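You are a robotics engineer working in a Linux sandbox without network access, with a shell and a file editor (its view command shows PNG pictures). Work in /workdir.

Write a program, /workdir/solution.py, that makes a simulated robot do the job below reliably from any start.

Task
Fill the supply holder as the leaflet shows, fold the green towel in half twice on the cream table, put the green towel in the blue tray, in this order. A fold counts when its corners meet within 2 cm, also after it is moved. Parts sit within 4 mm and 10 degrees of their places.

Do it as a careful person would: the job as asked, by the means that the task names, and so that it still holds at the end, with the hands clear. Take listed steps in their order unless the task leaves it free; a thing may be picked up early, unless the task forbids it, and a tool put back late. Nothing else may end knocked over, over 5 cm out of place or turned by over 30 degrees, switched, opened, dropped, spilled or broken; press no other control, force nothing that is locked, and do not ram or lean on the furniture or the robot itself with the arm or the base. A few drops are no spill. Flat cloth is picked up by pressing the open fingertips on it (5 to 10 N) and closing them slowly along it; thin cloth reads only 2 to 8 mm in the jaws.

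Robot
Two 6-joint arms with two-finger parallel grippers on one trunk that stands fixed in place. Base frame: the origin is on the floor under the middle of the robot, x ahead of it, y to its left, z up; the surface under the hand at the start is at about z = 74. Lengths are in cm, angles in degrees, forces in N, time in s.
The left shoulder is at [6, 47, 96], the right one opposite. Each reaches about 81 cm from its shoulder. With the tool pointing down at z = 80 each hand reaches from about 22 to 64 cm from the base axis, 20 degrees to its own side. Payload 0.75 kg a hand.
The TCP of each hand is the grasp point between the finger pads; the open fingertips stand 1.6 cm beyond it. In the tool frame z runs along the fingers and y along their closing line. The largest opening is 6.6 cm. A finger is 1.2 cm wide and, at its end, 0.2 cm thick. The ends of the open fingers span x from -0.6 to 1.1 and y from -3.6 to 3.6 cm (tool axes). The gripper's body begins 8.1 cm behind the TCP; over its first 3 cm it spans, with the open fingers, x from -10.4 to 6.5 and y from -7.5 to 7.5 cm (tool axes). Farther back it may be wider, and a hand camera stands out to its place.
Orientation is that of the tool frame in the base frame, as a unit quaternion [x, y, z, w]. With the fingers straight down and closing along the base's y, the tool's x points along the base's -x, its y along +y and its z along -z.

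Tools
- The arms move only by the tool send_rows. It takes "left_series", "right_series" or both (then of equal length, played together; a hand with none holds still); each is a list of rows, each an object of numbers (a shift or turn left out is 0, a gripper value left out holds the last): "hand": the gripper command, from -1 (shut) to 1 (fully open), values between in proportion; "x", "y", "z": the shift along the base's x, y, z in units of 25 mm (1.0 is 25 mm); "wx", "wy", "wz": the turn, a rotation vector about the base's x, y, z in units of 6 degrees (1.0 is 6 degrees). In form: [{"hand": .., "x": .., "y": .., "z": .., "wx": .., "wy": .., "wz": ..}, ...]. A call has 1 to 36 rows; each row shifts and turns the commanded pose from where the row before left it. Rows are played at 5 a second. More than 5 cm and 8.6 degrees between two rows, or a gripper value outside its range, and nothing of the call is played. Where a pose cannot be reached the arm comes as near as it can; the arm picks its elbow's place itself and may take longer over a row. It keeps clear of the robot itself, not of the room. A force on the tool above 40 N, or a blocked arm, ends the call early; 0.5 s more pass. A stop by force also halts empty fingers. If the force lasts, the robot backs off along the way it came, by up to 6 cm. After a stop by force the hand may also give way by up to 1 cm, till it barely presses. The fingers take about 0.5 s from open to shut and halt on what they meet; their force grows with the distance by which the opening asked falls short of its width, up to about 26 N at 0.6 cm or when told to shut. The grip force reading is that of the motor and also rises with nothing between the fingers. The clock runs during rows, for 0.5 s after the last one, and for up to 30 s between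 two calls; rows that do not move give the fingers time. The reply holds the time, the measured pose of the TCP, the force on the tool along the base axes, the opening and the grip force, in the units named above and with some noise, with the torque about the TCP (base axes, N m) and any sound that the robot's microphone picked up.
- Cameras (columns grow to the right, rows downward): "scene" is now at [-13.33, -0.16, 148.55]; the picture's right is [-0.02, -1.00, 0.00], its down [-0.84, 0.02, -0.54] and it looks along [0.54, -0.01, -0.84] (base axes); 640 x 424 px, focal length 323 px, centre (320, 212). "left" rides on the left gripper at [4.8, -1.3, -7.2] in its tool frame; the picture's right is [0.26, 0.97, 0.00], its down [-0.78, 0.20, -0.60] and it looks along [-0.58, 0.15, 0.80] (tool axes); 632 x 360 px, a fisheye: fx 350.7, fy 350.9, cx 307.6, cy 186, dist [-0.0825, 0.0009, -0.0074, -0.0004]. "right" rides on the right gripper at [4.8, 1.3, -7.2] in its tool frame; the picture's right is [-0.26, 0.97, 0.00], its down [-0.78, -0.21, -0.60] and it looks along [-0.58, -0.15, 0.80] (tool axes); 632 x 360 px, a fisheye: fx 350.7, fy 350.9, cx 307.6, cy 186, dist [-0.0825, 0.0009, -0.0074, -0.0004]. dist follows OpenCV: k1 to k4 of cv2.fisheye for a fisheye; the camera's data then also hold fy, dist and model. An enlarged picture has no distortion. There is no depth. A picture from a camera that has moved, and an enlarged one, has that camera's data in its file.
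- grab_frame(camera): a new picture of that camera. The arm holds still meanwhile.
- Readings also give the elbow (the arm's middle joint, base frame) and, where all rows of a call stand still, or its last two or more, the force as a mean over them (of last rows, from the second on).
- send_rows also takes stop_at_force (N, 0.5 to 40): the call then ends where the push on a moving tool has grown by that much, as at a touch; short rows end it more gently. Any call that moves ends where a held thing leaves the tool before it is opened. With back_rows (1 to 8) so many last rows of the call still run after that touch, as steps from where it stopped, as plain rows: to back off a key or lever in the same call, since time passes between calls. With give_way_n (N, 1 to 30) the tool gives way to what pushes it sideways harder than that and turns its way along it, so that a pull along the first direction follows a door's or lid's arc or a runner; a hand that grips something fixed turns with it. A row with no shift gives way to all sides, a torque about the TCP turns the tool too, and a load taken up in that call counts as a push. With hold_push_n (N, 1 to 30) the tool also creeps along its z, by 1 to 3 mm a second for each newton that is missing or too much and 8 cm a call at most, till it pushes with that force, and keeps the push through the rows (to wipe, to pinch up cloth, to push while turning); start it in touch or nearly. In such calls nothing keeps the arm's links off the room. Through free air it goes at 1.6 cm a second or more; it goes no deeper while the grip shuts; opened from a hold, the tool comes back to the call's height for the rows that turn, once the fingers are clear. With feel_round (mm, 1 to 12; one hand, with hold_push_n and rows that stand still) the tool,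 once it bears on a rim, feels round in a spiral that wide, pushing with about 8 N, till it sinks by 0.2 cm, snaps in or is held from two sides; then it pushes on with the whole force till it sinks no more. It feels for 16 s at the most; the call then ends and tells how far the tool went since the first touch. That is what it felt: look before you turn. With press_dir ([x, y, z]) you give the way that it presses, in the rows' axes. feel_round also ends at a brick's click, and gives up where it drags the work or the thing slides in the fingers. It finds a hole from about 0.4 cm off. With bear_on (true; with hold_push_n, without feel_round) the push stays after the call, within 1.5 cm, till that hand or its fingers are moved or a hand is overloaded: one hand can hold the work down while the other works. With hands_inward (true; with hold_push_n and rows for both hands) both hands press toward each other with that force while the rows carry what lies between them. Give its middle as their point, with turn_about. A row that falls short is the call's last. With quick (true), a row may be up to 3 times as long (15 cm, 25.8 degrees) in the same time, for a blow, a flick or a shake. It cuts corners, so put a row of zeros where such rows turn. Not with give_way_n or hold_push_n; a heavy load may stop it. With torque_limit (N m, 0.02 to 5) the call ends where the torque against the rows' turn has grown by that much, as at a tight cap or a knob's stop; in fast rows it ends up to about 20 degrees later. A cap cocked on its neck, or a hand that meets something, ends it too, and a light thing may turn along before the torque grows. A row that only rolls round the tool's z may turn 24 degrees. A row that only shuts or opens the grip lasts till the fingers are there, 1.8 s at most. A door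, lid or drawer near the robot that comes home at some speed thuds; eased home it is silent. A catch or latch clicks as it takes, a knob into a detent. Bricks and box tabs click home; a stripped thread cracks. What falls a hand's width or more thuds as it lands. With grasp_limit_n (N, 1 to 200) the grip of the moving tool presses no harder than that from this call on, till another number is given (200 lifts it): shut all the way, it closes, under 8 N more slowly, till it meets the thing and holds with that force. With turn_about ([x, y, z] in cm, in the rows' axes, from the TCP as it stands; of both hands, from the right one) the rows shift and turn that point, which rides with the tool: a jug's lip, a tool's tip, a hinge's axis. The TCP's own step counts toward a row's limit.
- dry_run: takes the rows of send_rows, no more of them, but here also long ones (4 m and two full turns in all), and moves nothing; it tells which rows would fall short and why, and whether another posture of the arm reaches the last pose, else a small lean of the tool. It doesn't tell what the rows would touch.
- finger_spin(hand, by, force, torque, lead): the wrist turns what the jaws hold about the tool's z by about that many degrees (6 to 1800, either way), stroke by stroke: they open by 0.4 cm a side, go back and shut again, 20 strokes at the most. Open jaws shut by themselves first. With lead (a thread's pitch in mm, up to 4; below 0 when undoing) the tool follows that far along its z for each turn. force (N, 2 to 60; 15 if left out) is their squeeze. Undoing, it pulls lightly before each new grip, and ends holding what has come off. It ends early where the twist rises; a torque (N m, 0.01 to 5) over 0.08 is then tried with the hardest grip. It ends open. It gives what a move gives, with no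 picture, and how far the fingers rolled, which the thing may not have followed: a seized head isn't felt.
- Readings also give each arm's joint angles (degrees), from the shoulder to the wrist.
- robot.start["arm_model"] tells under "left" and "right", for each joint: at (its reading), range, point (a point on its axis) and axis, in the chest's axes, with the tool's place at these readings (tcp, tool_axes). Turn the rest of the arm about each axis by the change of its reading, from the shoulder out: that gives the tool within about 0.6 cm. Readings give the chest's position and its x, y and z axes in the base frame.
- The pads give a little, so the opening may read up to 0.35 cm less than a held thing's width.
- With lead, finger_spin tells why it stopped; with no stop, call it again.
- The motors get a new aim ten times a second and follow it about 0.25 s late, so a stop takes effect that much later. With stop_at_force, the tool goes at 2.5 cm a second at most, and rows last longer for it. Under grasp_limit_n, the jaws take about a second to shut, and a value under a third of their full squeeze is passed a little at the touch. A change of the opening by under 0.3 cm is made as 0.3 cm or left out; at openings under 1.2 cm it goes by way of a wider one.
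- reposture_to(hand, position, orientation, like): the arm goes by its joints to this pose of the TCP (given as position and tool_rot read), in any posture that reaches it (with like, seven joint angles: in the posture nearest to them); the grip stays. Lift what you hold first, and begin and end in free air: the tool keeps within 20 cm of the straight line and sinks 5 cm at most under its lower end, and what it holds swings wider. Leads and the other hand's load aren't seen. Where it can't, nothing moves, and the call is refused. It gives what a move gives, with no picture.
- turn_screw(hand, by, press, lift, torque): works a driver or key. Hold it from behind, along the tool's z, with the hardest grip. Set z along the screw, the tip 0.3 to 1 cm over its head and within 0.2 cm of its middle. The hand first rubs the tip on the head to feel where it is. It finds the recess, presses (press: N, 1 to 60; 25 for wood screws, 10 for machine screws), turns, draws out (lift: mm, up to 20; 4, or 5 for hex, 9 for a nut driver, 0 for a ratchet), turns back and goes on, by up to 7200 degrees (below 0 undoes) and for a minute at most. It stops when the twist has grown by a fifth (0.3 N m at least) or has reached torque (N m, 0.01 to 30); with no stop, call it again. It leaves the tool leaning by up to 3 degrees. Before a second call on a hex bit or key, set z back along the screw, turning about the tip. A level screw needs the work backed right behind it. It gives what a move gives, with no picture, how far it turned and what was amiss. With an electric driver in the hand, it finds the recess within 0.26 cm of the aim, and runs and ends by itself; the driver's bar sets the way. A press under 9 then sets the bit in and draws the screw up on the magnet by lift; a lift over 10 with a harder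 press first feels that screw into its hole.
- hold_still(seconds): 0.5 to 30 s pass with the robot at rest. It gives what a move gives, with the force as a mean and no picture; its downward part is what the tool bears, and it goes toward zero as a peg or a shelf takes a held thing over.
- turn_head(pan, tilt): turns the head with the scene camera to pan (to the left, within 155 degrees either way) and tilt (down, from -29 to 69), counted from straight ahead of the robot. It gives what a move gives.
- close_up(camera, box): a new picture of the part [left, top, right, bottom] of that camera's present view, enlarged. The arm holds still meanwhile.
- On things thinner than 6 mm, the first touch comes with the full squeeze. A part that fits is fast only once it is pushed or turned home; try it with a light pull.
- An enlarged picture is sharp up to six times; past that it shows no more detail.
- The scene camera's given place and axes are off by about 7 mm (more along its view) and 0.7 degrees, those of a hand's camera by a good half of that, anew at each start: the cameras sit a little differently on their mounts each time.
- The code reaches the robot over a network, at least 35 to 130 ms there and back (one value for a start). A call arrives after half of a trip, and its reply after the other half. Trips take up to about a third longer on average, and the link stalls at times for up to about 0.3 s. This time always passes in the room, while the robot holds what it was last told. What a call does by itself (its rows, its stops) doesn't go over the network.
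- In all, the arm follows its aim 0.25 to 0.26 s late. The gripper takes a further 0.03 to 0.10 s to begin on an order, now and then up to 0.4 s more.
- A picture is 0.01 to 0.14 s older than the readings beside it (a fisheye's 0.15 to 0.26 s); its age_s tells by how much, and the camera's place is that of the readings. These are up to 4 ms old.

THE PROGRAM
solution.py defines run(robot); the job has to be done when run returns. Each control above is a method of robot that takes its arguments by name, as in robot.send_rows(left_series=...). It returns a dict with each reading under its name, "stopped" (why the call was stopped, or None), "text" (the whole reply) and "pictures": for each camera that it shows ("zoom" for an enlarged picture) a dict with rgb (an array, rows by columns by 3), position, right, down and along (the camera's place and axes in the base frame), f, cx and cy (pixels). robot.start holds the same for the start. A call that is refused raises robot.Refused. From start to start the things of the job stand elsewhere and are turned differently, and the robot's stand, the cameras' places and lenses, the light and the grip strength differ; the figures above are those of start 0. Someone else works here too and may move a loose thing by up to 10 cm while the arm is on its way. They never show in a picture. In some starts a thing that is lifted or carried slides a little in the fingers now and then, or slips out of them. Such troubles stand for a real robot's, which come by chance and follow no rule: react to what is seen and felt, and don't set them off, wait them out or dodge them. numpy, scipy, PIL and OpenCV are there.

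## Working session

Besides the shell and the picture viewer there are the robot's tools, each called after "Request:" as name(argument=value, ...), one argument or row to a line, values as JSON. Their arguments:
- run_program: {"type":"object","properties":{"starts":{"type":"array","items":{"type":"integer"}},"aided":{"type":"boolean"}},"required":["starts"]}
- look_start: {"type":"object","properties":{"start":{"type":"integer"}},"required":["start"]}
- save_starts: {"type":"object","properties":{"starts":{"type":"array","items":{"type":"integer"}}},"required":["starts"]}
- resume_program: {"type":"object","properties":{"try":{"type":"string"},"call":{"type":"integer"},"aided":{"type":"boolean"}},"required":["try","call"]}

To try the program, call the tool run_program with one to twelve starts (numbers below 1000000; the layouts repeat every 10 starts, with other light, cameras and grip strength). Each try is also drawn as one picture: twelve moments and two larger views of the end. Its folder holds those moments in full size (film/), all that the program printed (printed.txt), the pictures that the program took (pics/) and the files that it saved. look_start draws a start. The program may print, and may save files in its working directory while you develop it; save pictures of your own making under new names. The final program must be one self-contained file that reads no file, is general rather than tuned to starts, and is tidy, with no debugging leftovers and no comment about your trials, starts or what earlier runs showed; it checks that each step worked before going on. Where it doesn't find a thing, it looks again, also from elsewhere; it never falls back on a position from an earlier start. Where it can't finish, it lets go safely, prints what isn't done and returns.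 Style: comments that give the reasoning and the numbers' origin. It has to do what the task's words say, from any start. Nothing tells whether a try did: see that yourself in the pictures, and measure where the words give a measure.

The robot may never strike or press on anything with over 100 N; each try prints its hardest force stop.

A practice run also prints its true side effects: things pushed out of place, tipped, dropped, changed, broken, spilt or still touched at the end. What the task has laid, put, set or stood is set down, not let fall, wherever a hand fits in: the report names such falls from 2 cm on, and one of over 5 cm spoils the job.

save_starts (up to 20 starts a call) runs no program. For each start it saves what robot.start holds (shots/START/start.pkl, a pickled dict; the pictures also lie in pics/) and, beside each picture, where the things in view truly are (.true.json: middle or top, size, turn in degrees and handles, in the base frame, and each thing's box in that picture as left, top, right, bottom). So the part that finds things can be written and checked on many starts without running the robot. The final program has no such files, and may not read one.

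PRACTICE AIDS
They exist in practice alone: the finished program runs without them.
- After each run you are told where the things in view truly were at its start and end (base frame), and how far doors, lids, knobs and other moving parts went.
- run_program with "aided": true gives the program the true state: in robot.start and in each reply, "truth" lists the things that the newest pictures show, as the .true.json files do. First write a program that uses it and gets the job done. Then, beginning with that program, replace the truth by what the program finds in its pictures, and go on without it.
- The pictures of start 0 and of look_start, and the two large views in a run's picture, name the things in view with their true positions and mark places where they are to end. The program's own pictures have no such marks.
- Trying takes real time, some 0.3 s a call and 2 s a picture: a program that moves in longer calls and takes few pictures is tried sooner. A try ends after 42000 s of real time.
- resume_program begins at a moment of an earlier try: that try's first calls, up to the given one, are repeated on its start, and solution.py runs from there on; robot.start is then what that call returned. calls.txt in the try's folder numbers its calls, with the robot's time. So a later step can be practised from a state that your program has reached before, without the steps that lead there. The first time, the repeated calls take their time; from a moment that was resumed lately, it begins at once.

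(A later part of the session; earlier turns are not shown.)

```bash
cd /workdir && cat src/15_things.py && cat src/90_main.py && cat dev/t_fall.py && cat dev/exp58.py
```

```text
# ---------------------------------------------------------------- shapes of the things

class Solid:
    """A rigid thing with a pose; subclasses give its shape in its own axes."""

    def __init__(self, pos, axes=np.eye(3)):
        self.pos, self.axes = np.array(pos, float), axes

    def local(self, points):
        return (points - self.pos) @ self.axes

    def world(self, points):
        return self.pos + np.asarray(points, float) @ self.axes.T

    def posed(self, pos, axes):
        thing = copy.copy(self)
        thing.pos, thing.axes = np.array(pos, float), axes
        return thing

    def moved(self, change, pivot):
        turn = rot(change[:3])
        return self.posed(pivot + turn @ (self.pos - pivot) + change[3:], turn @ self.axes)

    def in_hand(self, tcp, axes):
        """The thing in the axes of a tool at this pose."""
        return self.posed(axes.T @ (self.pos - tcp), axes.T @ self.axes)

    def levelled(self):
        """The thing flat on the table, with the same heading."""
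        return self.posed(at(self.pos, TABLE), rot([0, 0, heading(self.axes[:, 0])]))

    def distance(self, points):
        """Signed distance of points from the surface (a lower bound off the corners)."""
        return self.gap(self.local(points))


class TableTop(Solid):
    def gap(self, points):
        return points[..., 2]


def box_gap(points, low, high):
    return np.maximum(np.subtract(low, points), points - high).max(-1)


def line(a, b, step=0.3):
    """Points along an edge, ends left out, each with the edge's direction."""
    a, b = np.array(a, float), np.array(b, float)
    count = max(int(norm(b - a) / step), 1)
    points = a + (np.arange(count)[:, None] + 0.5) / count * (b - a)
    return np.hstack([points, np.tile(unit(b - a), (count, 1))])


def ring(centre, radius, step=0.25):
    a = np.linspace(0, 2 * np.pi, max(int(2 * np.pi * radius / step), 8), endpoint=False)
    out, along = np.c_[np.cos(a), np.sin(a), 0 * a], np.c_[-np.sin(a), np.cos(a), 0 * a]
    return np.hstack([np.array(centre) + radius * out, along])


def flanks(foot, lower, upper, eye):
    """The two outlines, seen from eye, of an upright cone between the rings lower and upper (height, radius)."""
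    (z0, r0), (z1, r1) = lower, upper
    towards = eye - at(foot, 0)
    slope = (r1 - r0) / (z1 - z0)
    cosine = (r0 + slope * (towards[2] - z0)) / max(norm(towards[:2]), 1e-6)
    if abs(cosine) >= 1:
        return []
    ways = [rot([0, 0, s * np.degrees(np.arccos(cosine))]) @ unit(at(towards, 0)) for s in (-1, 1)]
    return [line(at(foot, z0) + r0 * way, at(foot, z1) + r1 * way, 0.2) for way in ways]


class Part(Solid):
    """A round part, its origin in the middle of its foot. Its profile runs from the foot's rim up and then
    in over the top, as (height, radius, colour of the band that ends there)."""

    def __init__(self, name, colour, profile):
        super().__init__(np.zeros(3))
        self.name, self.colour, self.profile = name, colour, profile
        self.height, self.radius = max(p[0] for p in profile), max(p[1] for p in profile)
        self.top_radius = max(p[1] for p in profile if p[0] == self.height)
        self.bands = [(a[:2], b[:2], b[2]) for a, b in zip(profile, profile[1:])]
        self.waist = min(self.height / 2, 2.9)   # the middle of its round body
        self.is_spool = name.endswith("spool")

    @property
    def middle(self):
        return self.world([0, 0, self.waist])

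    @property
    def tilt(self):
        return np.degrees(np.arccos(np.clip(self.axes[2, 2], -1, 1)))

    def rims(self, colour=None):
        """Points round its rims, or those of the bands of one colour, as it is now placed."""
        rims = {rim for a, b, own in self.bands if colour in (None, own) for rim in (a, b)}
        return self.world(np.vstack([ring([0, 0, z], r, 0.8)[:, :3] for z, r in sorted(rims) if r > 0]))

    def gap(self, points):
        side = [p for a, b, _ in self.bands if b[0] > a[0] for p in (a, b)]
        z = points[..., 2]
        radius = np.interp(z, [p[0] for p in side], [p[1] for p in side])
        return np.maximum(norm(points[..., :2]) - radius, np.maximum(-z, z - self.height))

    def edges(self, eye):
        found = [ring([0, 0, z], r) for z, r, _ in self.profile if r > 0]
        return np.vstack(found + [e for a, b, _ in self.bands if b[0] > a[0] for e in flanks([0, 0], a, b, eye)])

    def patches(self):
        """Sample points of the surface with their normals, areas and colours, and the number of their zone:
        bands of one colour that adjoin are one zone."""
        out = []
        for zone, (colour, bands) in enumerate(itertools.groupby(self.bands, key=lambda band: band[2])):
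            for (z0, r0), (z1, r1), _ in bands if colour else ():
                length = np.hypot(z1 - z0, r1 - r0)
                rings = int(np.ceil(length / 0.9))
                for t, way in itertools.product((np.arange(rings) + 0.5) / rings, ring([0, 0, 0], 1, 0.6)[:, :3]):
                    z, r = z0 + t * (z1 - z0), r0 + t * (r1 - r0)
                    normal = (way * (z1 - z0) - UP * (r1 - r0)) / length
                    out.append((way * r + UP * z, normal, r * length / rings, colour, zone))
        return [np.array(column) for column in zip(*out)]


def spool(colour):
    return Part(f"{colour} spool", colour, [(0, 2.2, None), (3.0, 2.2, colour), (3.0, 1.11, colour),
                                            (3.0, 0.69, "white"), (3.0, 0, None)])


# The supplies in the order of the leaflet's steps; sizes as measured in close pictures.
PARTS = [spool("red"), spool("black"), spool("green"),
         Part("glue bottle", "orange", [(0, 1.45, None), (1.5, 1.5, None), (3.94, 1.5, "orange"), (4.58, 1.5, None),
                                        (5.37, 0.8, "white"), (6.06, 0.8, "orange"), (7.8, 0.19, "orange"),
                                        (7.8, 0, None)]),
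         Part("grease pot", "yellow", [(0, 2.07, None), (2.36, 2.14, "black"), (3.3, 2.15, "yellow"), (3.3, 0, "yellow")]),
         Part("fuse jar", "blue", [(0, 1.71, None), (3.22, 1.78, None), (4.2, 1.8, "blue"), (4.2, 0, "blue")])]


class Holder(Solid):
    """The supply holder, its origin at the middle of its front foot edge and x towards its back: a plate
    with a raised rail of three pockets in front and three pegs behind (measured in close pictures)."""

    WIDTH, DEPTH, FLOOR = 20.93, 12.0, 0.8
    RAIL_DEPTH, RAIL_TOP = 5.8, 1.95
    POCKETS = [(2.92, 7.25, 1.62), (2.92, 0, 1.88), (2.92, -7.25, 2.23)]   # x, y, radius; left to right
    PEGS = [(9.25, 7.25, 0.5), (9.25, 0, 0.5), (9.25, -7.25, 0.5)]
    PEG_TOP, PEG_TAPER = 4.21, 0.6

    def gap(self, points):
        half, z = self.WIDTH / 2, points[..., 2]
        plate = box_gap(points, [0, -half, 0], [self.DEPTH, half, self.FLOOR])
        rail = box_gap(points, [0, -half, 0], [self.RAIL_DEPTH, half, self.RAIL_TOP])
        for x, y, r in self.POCKETS:
            rail = np.maximum(rail, r - norm(points[..., :2] - [x, y]))
        pegs = [np.maximum(norm(points[..., :2] - [x, y]) - r, z - self.PEG_TOP) for x, y, r in self.PEGS]
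        return np.min([plate, rail] + pegs, axis=0)

    def edges(self, eye):
        half, back, rail, floor, top = self.WIDTH / 2, self.DEPTH, self.RAIL_DEPTH, self.FLOOR, self.RAIL_TOP
        found = [line([x, -half, z], [x, half, z]) for x, z in ((0, 0), (0, top), (rail, top), (back, floor))]
        for y in (-half, half):
            found += [line([x0, y, z], [x1, y, z]) for x0, x1, z in ((0, rail, top), (rail, back, floor), (0, back, 0))]
        for x, y, r in self.POCKETS:
            found += [ring([x, y, top], r), ring([x, y, floor], r)]
        for x, y, r in self.PEGS:
            found += flanks([x, y], (floor, r), (self.PEG_TOP - self.PEG_TAPER, r), eye) + [ring([x, y, floor], r)]
        return np.vstack(found)


class Tray(Solid):
    """The blue tray, its origin in the middle of its foot and x along its length."""

    HALF, HEIGHT, WALL, FLOOR = np.array([13.0, 10.0]), 3.5, 0.3, 0.4

    def gap(self, points):
        hollow = box_gap(points, at(self.WALL - self.HALF, self.FLOOR), at(self.HALF - self.WALL, 99))
        return np.maximum(box_gap(points, at(-self.HALF, 0), at(self.HALF, self.HEIGHT)), -hollow)

    def edges(self, eye):
        corners = self.HALF * [[1, 1], [1, -1], [-1, -1], [-1, 1], [1, 1]]
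        return np.vstack([line(at(a, z), at(b, z), 0.5) for a, b in zip(corners, corners[1:]) for z in (0, self.HEIGHT)])


# ---------------------------------------------------------------- seeing

# Hue (degrees), saturation and brightness (table = 1) of each colour, once the picture is balanced on the table.
COLOURS = {"red": ((-25, 10), (0.42, 2), (0.2, 9)), "orange": ((15, 34), (0.6, 2), (0.3, 9)),
           "yellow": ((38, 58), (0.56, 2), (0.4, 9)), "green": ((100, 170), (0.3, 2), (0.12, 9)),
           "blue": ((198, 238), (0.33, 2), (0.15, 9)), "wood": ((17, 38), (0.4, 0.7), (0.25, 1.0)),
           "black": ((-99, 999), (-1, 0.5), (-1, 0.42)), "white": ((-99, 999), (-1, 0.19), (0.6, 9)),
           "cream": ((28, 62), (0.15, 0.37), (0.55, 1.5)),
           "shaded white": ((-99, 999), (-1, 0.38), (0.36, 9)), "shaded black": ((-99, 999), (-1, 2), (-1, 0.2))}
CREAM, PAPER = np.array([1.0, 0.93, 0.75]), np.array([1.1, 1.05, 0.96])   # table and leaflet in the same light


def table_colour(view):
    """Exposure and colour cast differ between pictures; the bare table is the commonest bright, pale, yellowish tint."""
    uv = np.dstack(np.meshgrid(np.arange(0, view.size[0], 4), np.arange(0, view.size[1], 4)))
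    rgb = blur(view.rgb, 1.5)[::4, ::4] + 1
    hue, saturation, value = cv2.cvtColor(rgb, cv2.COLOR_RGB2HSV).transpose(2, 0, 1)
    pale = (hue > 25) & (hue < 100) & (saturation > 0.09) & (saturation < 0.46) & (value > 40)
    rgb = rgb[pale & (view.rays(uv)[..., 2] < -0.6)]   # flatter rays meet the leaflet or the wall
    if len(rgb) < 60:
        return 160 * CREAM
    tints = np.log(rgb[:, ::2] / rgb[:, 1:2])
    alike = norm(tints[::len(tints) // 200 + 1, None] - tints) < 0.07
    rgb = rgb[alike[np.argmax(alike @ rgb[:, 1] ** 2)]]
    return np.median(rgb[rgb[:, 1] >= np.percentile(rgb[:, 1], 30)], axis=0)


def colour_map(view, name):
    """For each pixel, from 0 to 1, how well it has that colour."""
    if name not in view.maps:
        if "hsv" not in view.maps:
            balanced = blur(view.rgb, 0.7) * (CREAM / view.maps.get("table", table_colour(view)))
            view.maps["hsv"] = cv2.cvtColor(balanced.astype(np.float32), cv2.COLOR_RGB2HSV)
            view.maps["hsv"][..., 0] = (view.maps["hsv"][..., 0] + 60) % 360 - 60
        low, high = np.array(COLOURS[name], np.float32).T
        hsv = view.maps["hsv"]
        view.maps[name] = np.clip(0.5 + np.minimum(hsv - low, high - hsv) / np.float32([6, 0.1, 0.15]), 0, 1).prod(2)
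    return view.maps[name]


def in_shade(view):
    """The view with wider bounds on white and black, for things that are under the hand or on their sides."""
    view = copy.copy(view)
    view.maps = {name: np.maximum(colour_map(view, name), colour_map(view, f"shaded {name}")) for name in ("white", "black")}
    return view


def part_scores(view, part, feet, mask=None):
    """How well the picture shows the part, turned as it is now, with its foot at each of the places feet.

    1 is a full match of its colours with none of its main colour round about; mask marks hidden pixels.
    """
    points, normals, areas, colours, zones = part.patches()
    points, normals = feet[:, None] + points @ part.axes.T, normals @ part.axes.T
    weights = areas * np.clip((unit(view.pos - points) * normals).sum(2) - 0.15, 0, None)
    uv = view.project(points)
    whole = weights.sum(1) + 1e-6
    weights = weights * view.inside(uv) * (1 if mask is None else 1 - sample(mask, uv))
    match = np.zeros(weights.shape)
    for colour in set(colours):
        match[:, colours == colour] = sample(colour_map(view, colour), uv[:, colours == colour])
    score = np.ones(len(feet))
    for zone in set(zones):  # each has to be there, however small; a hidden one tells nothing
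        own = zones == zone
        score *= ((weights * match)[:, own].sum(1) + 0.007 * whole) / (weights[:, own].sum(1) + 0.01 * whole)
    halo = ring([0, 0, part.height], part.top_radius + 0.6, 0.8)[:, :3] @ part.axes.T
    outward, halo = unit(halo - halo.mean(0)), feet[:, None] + halo
    uv = view.project(halo)
    beyond = ((unit(view.pos - halo) * outward).sum(2) < 0) * view.inside(uv) * (1 if mask is None else 1 - sample(mask, uv))
    spill = (sample(colour_map(view, part.colour), uv) * beyond).sum(1) / (beyond.sum(1) + 0.5)
    return score ** (1 / len(set(zones))) * (1 - spill) * (weights.sum(1) > 0.5 * whole)


def outline_scores(view, part, feet, mask=None):
    """As part_scores, for a part in any attitude: its main colour also has to end all round its outline."""
    uv, ways = view.project(feet[:, None] + part.rims(part.colour) - part.pos), ring([0, 0, 0], 1, 0.3)[:, :2]
    pixels = view.focal[0] / norm(feet - view.pos)[:, None, None]   # per cm
    around = np.take_along_axis(uv, (uv @ ways.T).argmax(1)[..., None], axis=1) + 0.4 * pixels * ways
    around = np.hstack([around] + [around + t * (np.roll(around, 1, axis=1) - around) for t in (0.33, 0.67)])
    shown = np.ones(around.shape[:2]) if mask is None else 1 - sample(mask, around)
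    spill = (sample(colour_map(view, part.colour), around) * shown).sum(1) / (shown.sum(1) + 1)
    return part_scores(view, part, feet, mask) * (1 - spill) ** 2


def best_foot(view, part, feet, mask=None):
    """The best of these places for the part, refined between them, and its score."""
    scores = part_scores(view, part, feet, mask)
    fine = feet[np.argsort(scores)[-6:], None] + at(list(itertools.product(np.arange(-0.3, 0.31, 0.15), repeat=2)), 0)
    scores = part_scores(view, part, fine.reshape(-1, 3), mask)
    return fine.reshape(-1, 3)[scores.argmax()], scores.max()


def edge_offsets(image, uv, normals, reach):
    """How far along its normal the nearest clear step of colour lies from each pixel; NaN where there is none."""
    steps = np.arange(-reach - 1, reach + 1.01, 0.5)
    across = uv[:, None] + steps[:, None] * normals[:, None]
    along = normals[:, None, ::-1] * [1, -1]
    profile = np.mean([sample(image, across + k * along) for k in (-1.5, 0, 1.5)], axis=0)
    slope, steps = norm(profile[:, 2:] - profile[:, :-2]), steps[1:-1]
    best, rows = np.argmax((slope * np.exp(-0.5 * (steps / reach) ** 2))[:, 1:-1], 1) + 1, np.arange(len(uv))
    a, b, c = (slope[rows, best + k] for k in (-1, 0, 1))
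    offsets = steps[best] + 0.25 * np.clip((a - c) / (a - 2 * b + c - 1e-9), -1, 1)
    return np.where((b > 3.5) & (b >= a) & (b >= c), offsets, np.nan)


def seen_edges(view, thing, others=(), mask=None):
    """The thing's edge points that nothing hides in this picture: places, pixels, and the edges' normals there."""
    edges = thing.edges(thing.local(view.pos))
    points, tangents = thing.world(edges[:, :3]), edges[:, 3:] @ thing.axes.T
    uv = view.project(points)
    sight = points[:, None] + unit(view.pos - points)[:, None] * np.geomspace(0.12, 11, 22)[:, None]
    clear = view.inside(uv, 5) & (thing.distance(sight).min(1) > -0.02)
    for other in others:
        clear &= other.distance(sight).min(1) > 0.15
    if mask is not None:
        clear &= sample(mask, uv) == 0
    along = unit(view.project(points + 0.01 * tangents) - uv)
    return points[clear], uv[clear], along[clear, ::-1] * [1, -1]


def align(view, thing, spread, reaches, pivot=None, start=None, others=(), mask=None):
    """Turn (about pivot) and shift a thing till its edges lie on the picture's.

    spread is how far each of the six may be expected to be off, reaches are the search widths in pixels.
    Returns the change and the share of the visible edge points that found an edge within 1.2 pixels.
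    """
    pivot = thing.pos if pivot is None else pivot
    change, share = np.zeros(6) if start is None else np.array(start, float), 0.0
    image, prior = blur(view.rgb, 0.7), np.diag(1 / np.maximum(spread, 1e-3) ** 2)
    for reach in reaches:
        points, uv, normals = seen_edges(view, thing.moved(change, pivot), others, mask)
        if len(points) < 20:
            return change, 0.0
        offsets = edge_offsets(image, uv, normals, reach)
        found = np.isfinite(offsets)
        arms = points - pivot - change[3:]
        moves = [np.cross(np.radians(e), arms) for e in np.eye(3)] + list(np.eye(3))
        slopes = np.column_stack([((view.project(points + 0.01 * m) - uv) * normals).sum(1) * 100 for m in moves])[found]
        step, offsets = np.zeros(6), offsets[found]
        for _ in range(6):  # Cauchy weights; neighbouring points err alike, so each counts for a tenth
            weights = 0.1 / ((0.2 * reach) ** 2 + (offsets - slopes @ step) ** 2)
            step = np.linalg.solve((slopes.T * weights) @ slopes + prior, (slopes.T * weights) @ offsets - prior @ change)
        change = change + step
        share = np.sum(np.abs(offsets - slopes @ step) < 1.2) / len(points)
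    return change, share


def rough_shift(view, thing, span, others=(), mask=None):
    """The level shift, up to span cm, that lays most of the thing's edges on steps in the picture."""
    points, _, normals = seen_edges(view, thing, others, mask)
    shifts = at(list(itertools.product(np.arange(-span, span + 0.01, 0.2), repeat=2)), 0)
    uv, image = view.project(points + shifts[:, None]), blur(view.rgb, 1.5)
    steps = np.minimum(norm(sample(image, uv + 2 * normals) - sample(image, uv - 2 * normals)), 25)
    steps = np.where(view.inside(uv, 4) & (True if mask is None else sample(mask, uv) == 0), steps, 8)
    return np.r_[0, 0, 0, shifts[steps.sum(1).argmax()]]


def blobs(mask, close=0, least=1):
    """Outer contours of a mask's patches, the largest first."""
    mask = cv2.morphologyEx(mask.astype(np.uint8), cv2.MORPH_CLOSE, disc(close))
    contours = cv2.findContours(mask, cv2.RETR_EXTERNAL, cv2.CHAIN_APPROX_NONE)[0]
    return sorted((c[:, 0] for c in contours if cv2.contourArea(c) >= least), key=lambda c: -cv2.contourArea(c))


def filled(contour, shape):
    return cv2.fillPoly(np.zeros(shape[:2], np.uint8), [np.round(contour).astype(np.int32)], 1)

# ---------------------------------------------------------------- the job

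def survey(rig):
    """Clear the view, correct the scene camera, and find what stays put: holder, leaflet and table edge."""
    rig.park()
    rig.aim_head(*HEAD_VIEWS[0])
    overview = rig.zoom(OVERVIEW)
    holder, tray = look_for(rig, find_holder, "the holder", overview), look_for(rig, find_tray, "the tray", overview)
    holder = level_scene(rig, holder, tray, overview.pos)[0]
    overview = overview.moved(rig.scene_error, SCENE_PIVOT)
    seats, leaflet = look_for(rig, find_leaflet, "the leaflet", overview)
    table_edge = look_for(rig, find_table_edge, "the table's edge", overview)
    return Filler(rig, holder, leaflet, seats, table_edge), Folder(rig, table_edge, tray)


def run(robot):
    rig = Rig(robot)
    to_do = ["fill the holder", "fold the towel once", "fold it again", "put it in the tray"]
    try:
        filler, folder = survey(rig)
        persist(rig, filler.calibrate)
        if not SKIP_FILL: #DEV
            filler.fill()
        to_do.pop(0)
        persist(rig, folder.first_fold)
        to_do.pop(0)
        folder.smooth_crease()
        persist(rig, folder.second_fold)
        to_do.pop(0)
        persist(rig, folder.transfer)
        folder.check_stowed()
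        print("All done.")
    except (Trouble, robot.Refused) as trouble:
        log('TROUBLE',trouble) #DEV
        rig.withdraw()
        print(f"Stopped: {trouble}. Not done: {'; '.join(to_do)}.")
import json,sys,os,time,numpy as np,cv2
from PIL import Image
os.makedirs('/tmp/mock',exist_ok=True); src=open('/workdir/solution.py').read(); os.chdir('/tmp/mock'); os.system('rm -f k*.jpg')
G={'__name__':'sol'}; exec(compile(src,'solution.py','exec'),G); globals().update({k:v for k,v in G.items() if not k.startswith('__')}); G['log']=print
def load(p):
    d=json.load(open(f'/workdir/runs/{p}.json')); d['rgb']=np.array(Image.open(f'/workdir/runs/{p}.png').convert('RGB')); return View(d)
if __name__=='__main__':
  for p,k in (('091_start423/pics/147_zoom',1),('091_start421/pics/104_zoom',0),('091_start423/pics/135_left',1),('091_start421/pics/091_left',0),('091_start421/pics/094_left',0),('091_start423/pics/147_zoom',3),('091_start423/pics/147_zoom',4),('091_start423/pics/147_zoom',5),('091_start423/pics/147_zoom',2),('091_start423/pics/031_left',0),('091_start421/pics/104_zoom',1),('091_start421/pics/104_zoom',5)):
    v=load(p); t=time.time(); pl=Plan([26,20],[66,60],0.6,TABLE+2.3).points.reshape(-1,3)
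    mask=((v.rgb.max(2)<70)&('left' in p)).astype(np.uint8); mask=cv2.morphologyEx(mask,cv2.MORPH_OPEN,disc(22)); mask=cv2.dilate(mask,disc(12))
    if '031' in p:
        c=v.on_plane(np.array([320,100.]),TABLE+2); pl=c+np.array(list(itertools.product(np.arange(-2.1,2.2,.7),repeat=3)))
    f=locate_fallen(v,PARTS[k],pl,mask=mask if 'left' in p else None,depth=0.2 if 'zoom' in p else .6); print(p,k,time.time()-t); keep(v,[f] if f else [])
_run=run
def run(robot):
    if 'truth' not in robot.start: return _run(robot)
    rng=np.random.default_rng(int(abs(robot.start['left_position'][0]*1e4+robot.start['pictures']['scene']['rgb'].sum())))
    todo={PARTS[i].name:rng.choice(['tilt','tilt','move','rim']) for i in [rng.integers(3),*rng.permutation([3,4,5])[:2]]}
    log('VAR',todo)
    _ins,_lower,_surv=Filler.insert,Filler.lower,Filler.survey
    def let_go(s,held):
        s.arm.grip(s.arm.width+1.2); s.rig.call('hold_still',seconds=1.5); s.arm.go((s.arm.pose()[0]+UP*6,s.arm.pose()[1]),speed=8); s.arm.grip(0)
        s.check_grip(held)
    def insert(s,held,axes):
        how=todo.get(held.name)
        if how in('tilt','move'):
            del todo[held.name]; tcp,R=s.arm.pose(); f=rng.choice([0.3,0.6,0.9]); a=rng.uniform(0,360)
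            goal=at(tcp+f*(s.seat(held)-tcp),TABLE+8.5); log('INJECT',held.name,how,f)
            if how=='move':
                s.travel(at(tcp,TABLE+10),R,held); d=goal+1.5*UP-s.arm.pose()[0]; n=int(norm(d)/3.4)+1
                rows=[row(np.r_[0,0,0,unit(d)*3.2]) for _ in range(n+1)]; rows[max(n-2,0)]['hand']=hand_value(s.arm.width+1.2); s.arm.send(rows); let_go(s,held)
            for a in a+np.arange(0,360,30):
                R2=rot(rot([0,0,a])@AHEAD*48)@tool(heading(-R[:,0]),0)
                if s.arm.reaches(goal,R2) and (goal-20*R2[:,2])[1]<58 and s.clearance((goal,R2),hand_points(6),s.others(held)+[s.holder,s.leaflet,TOP])>1.5 and s.arm.can_go((goal,R2)): break
            else: R2=R
            s.travel(goal,R2,held); let_go(s,held)
        return _ins(s,held,axes)
    def lower(s,held):
        if todo.get(held.name)=='rim':
            del todo[held.name]; miss=s.in_room(held).pos-s.seat(held); d=rot([0,0,rng.uniform(0,360)])@AHEAD*rng.uniform(0.2,1.2); log('INJECT',held.name,'rim',d)
            tcp,R=s.arm.pose(); s.arm.go((tcp-miss+d+UP*(s.rim(held)+0.8),R),speed=4); let_go(s,held)
        _lower(s,held)
    def survey_(s):
        _surv(s); log('TRUE',[(p.name[:5],t['centre'],t['tilt']) for p in PARTS for t in [tpose(s.rig,p)] if t and (t['tilt']>3 or p.name in s.astray or p.name not in s.parts)],s.astray)
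    Filler.insert,Filler.lower,Filler.survey=insert,lower,survey_
    def stop(s): raise Trouble('fill only')
    Folder.first_fold=stop
    _run(robot)
```

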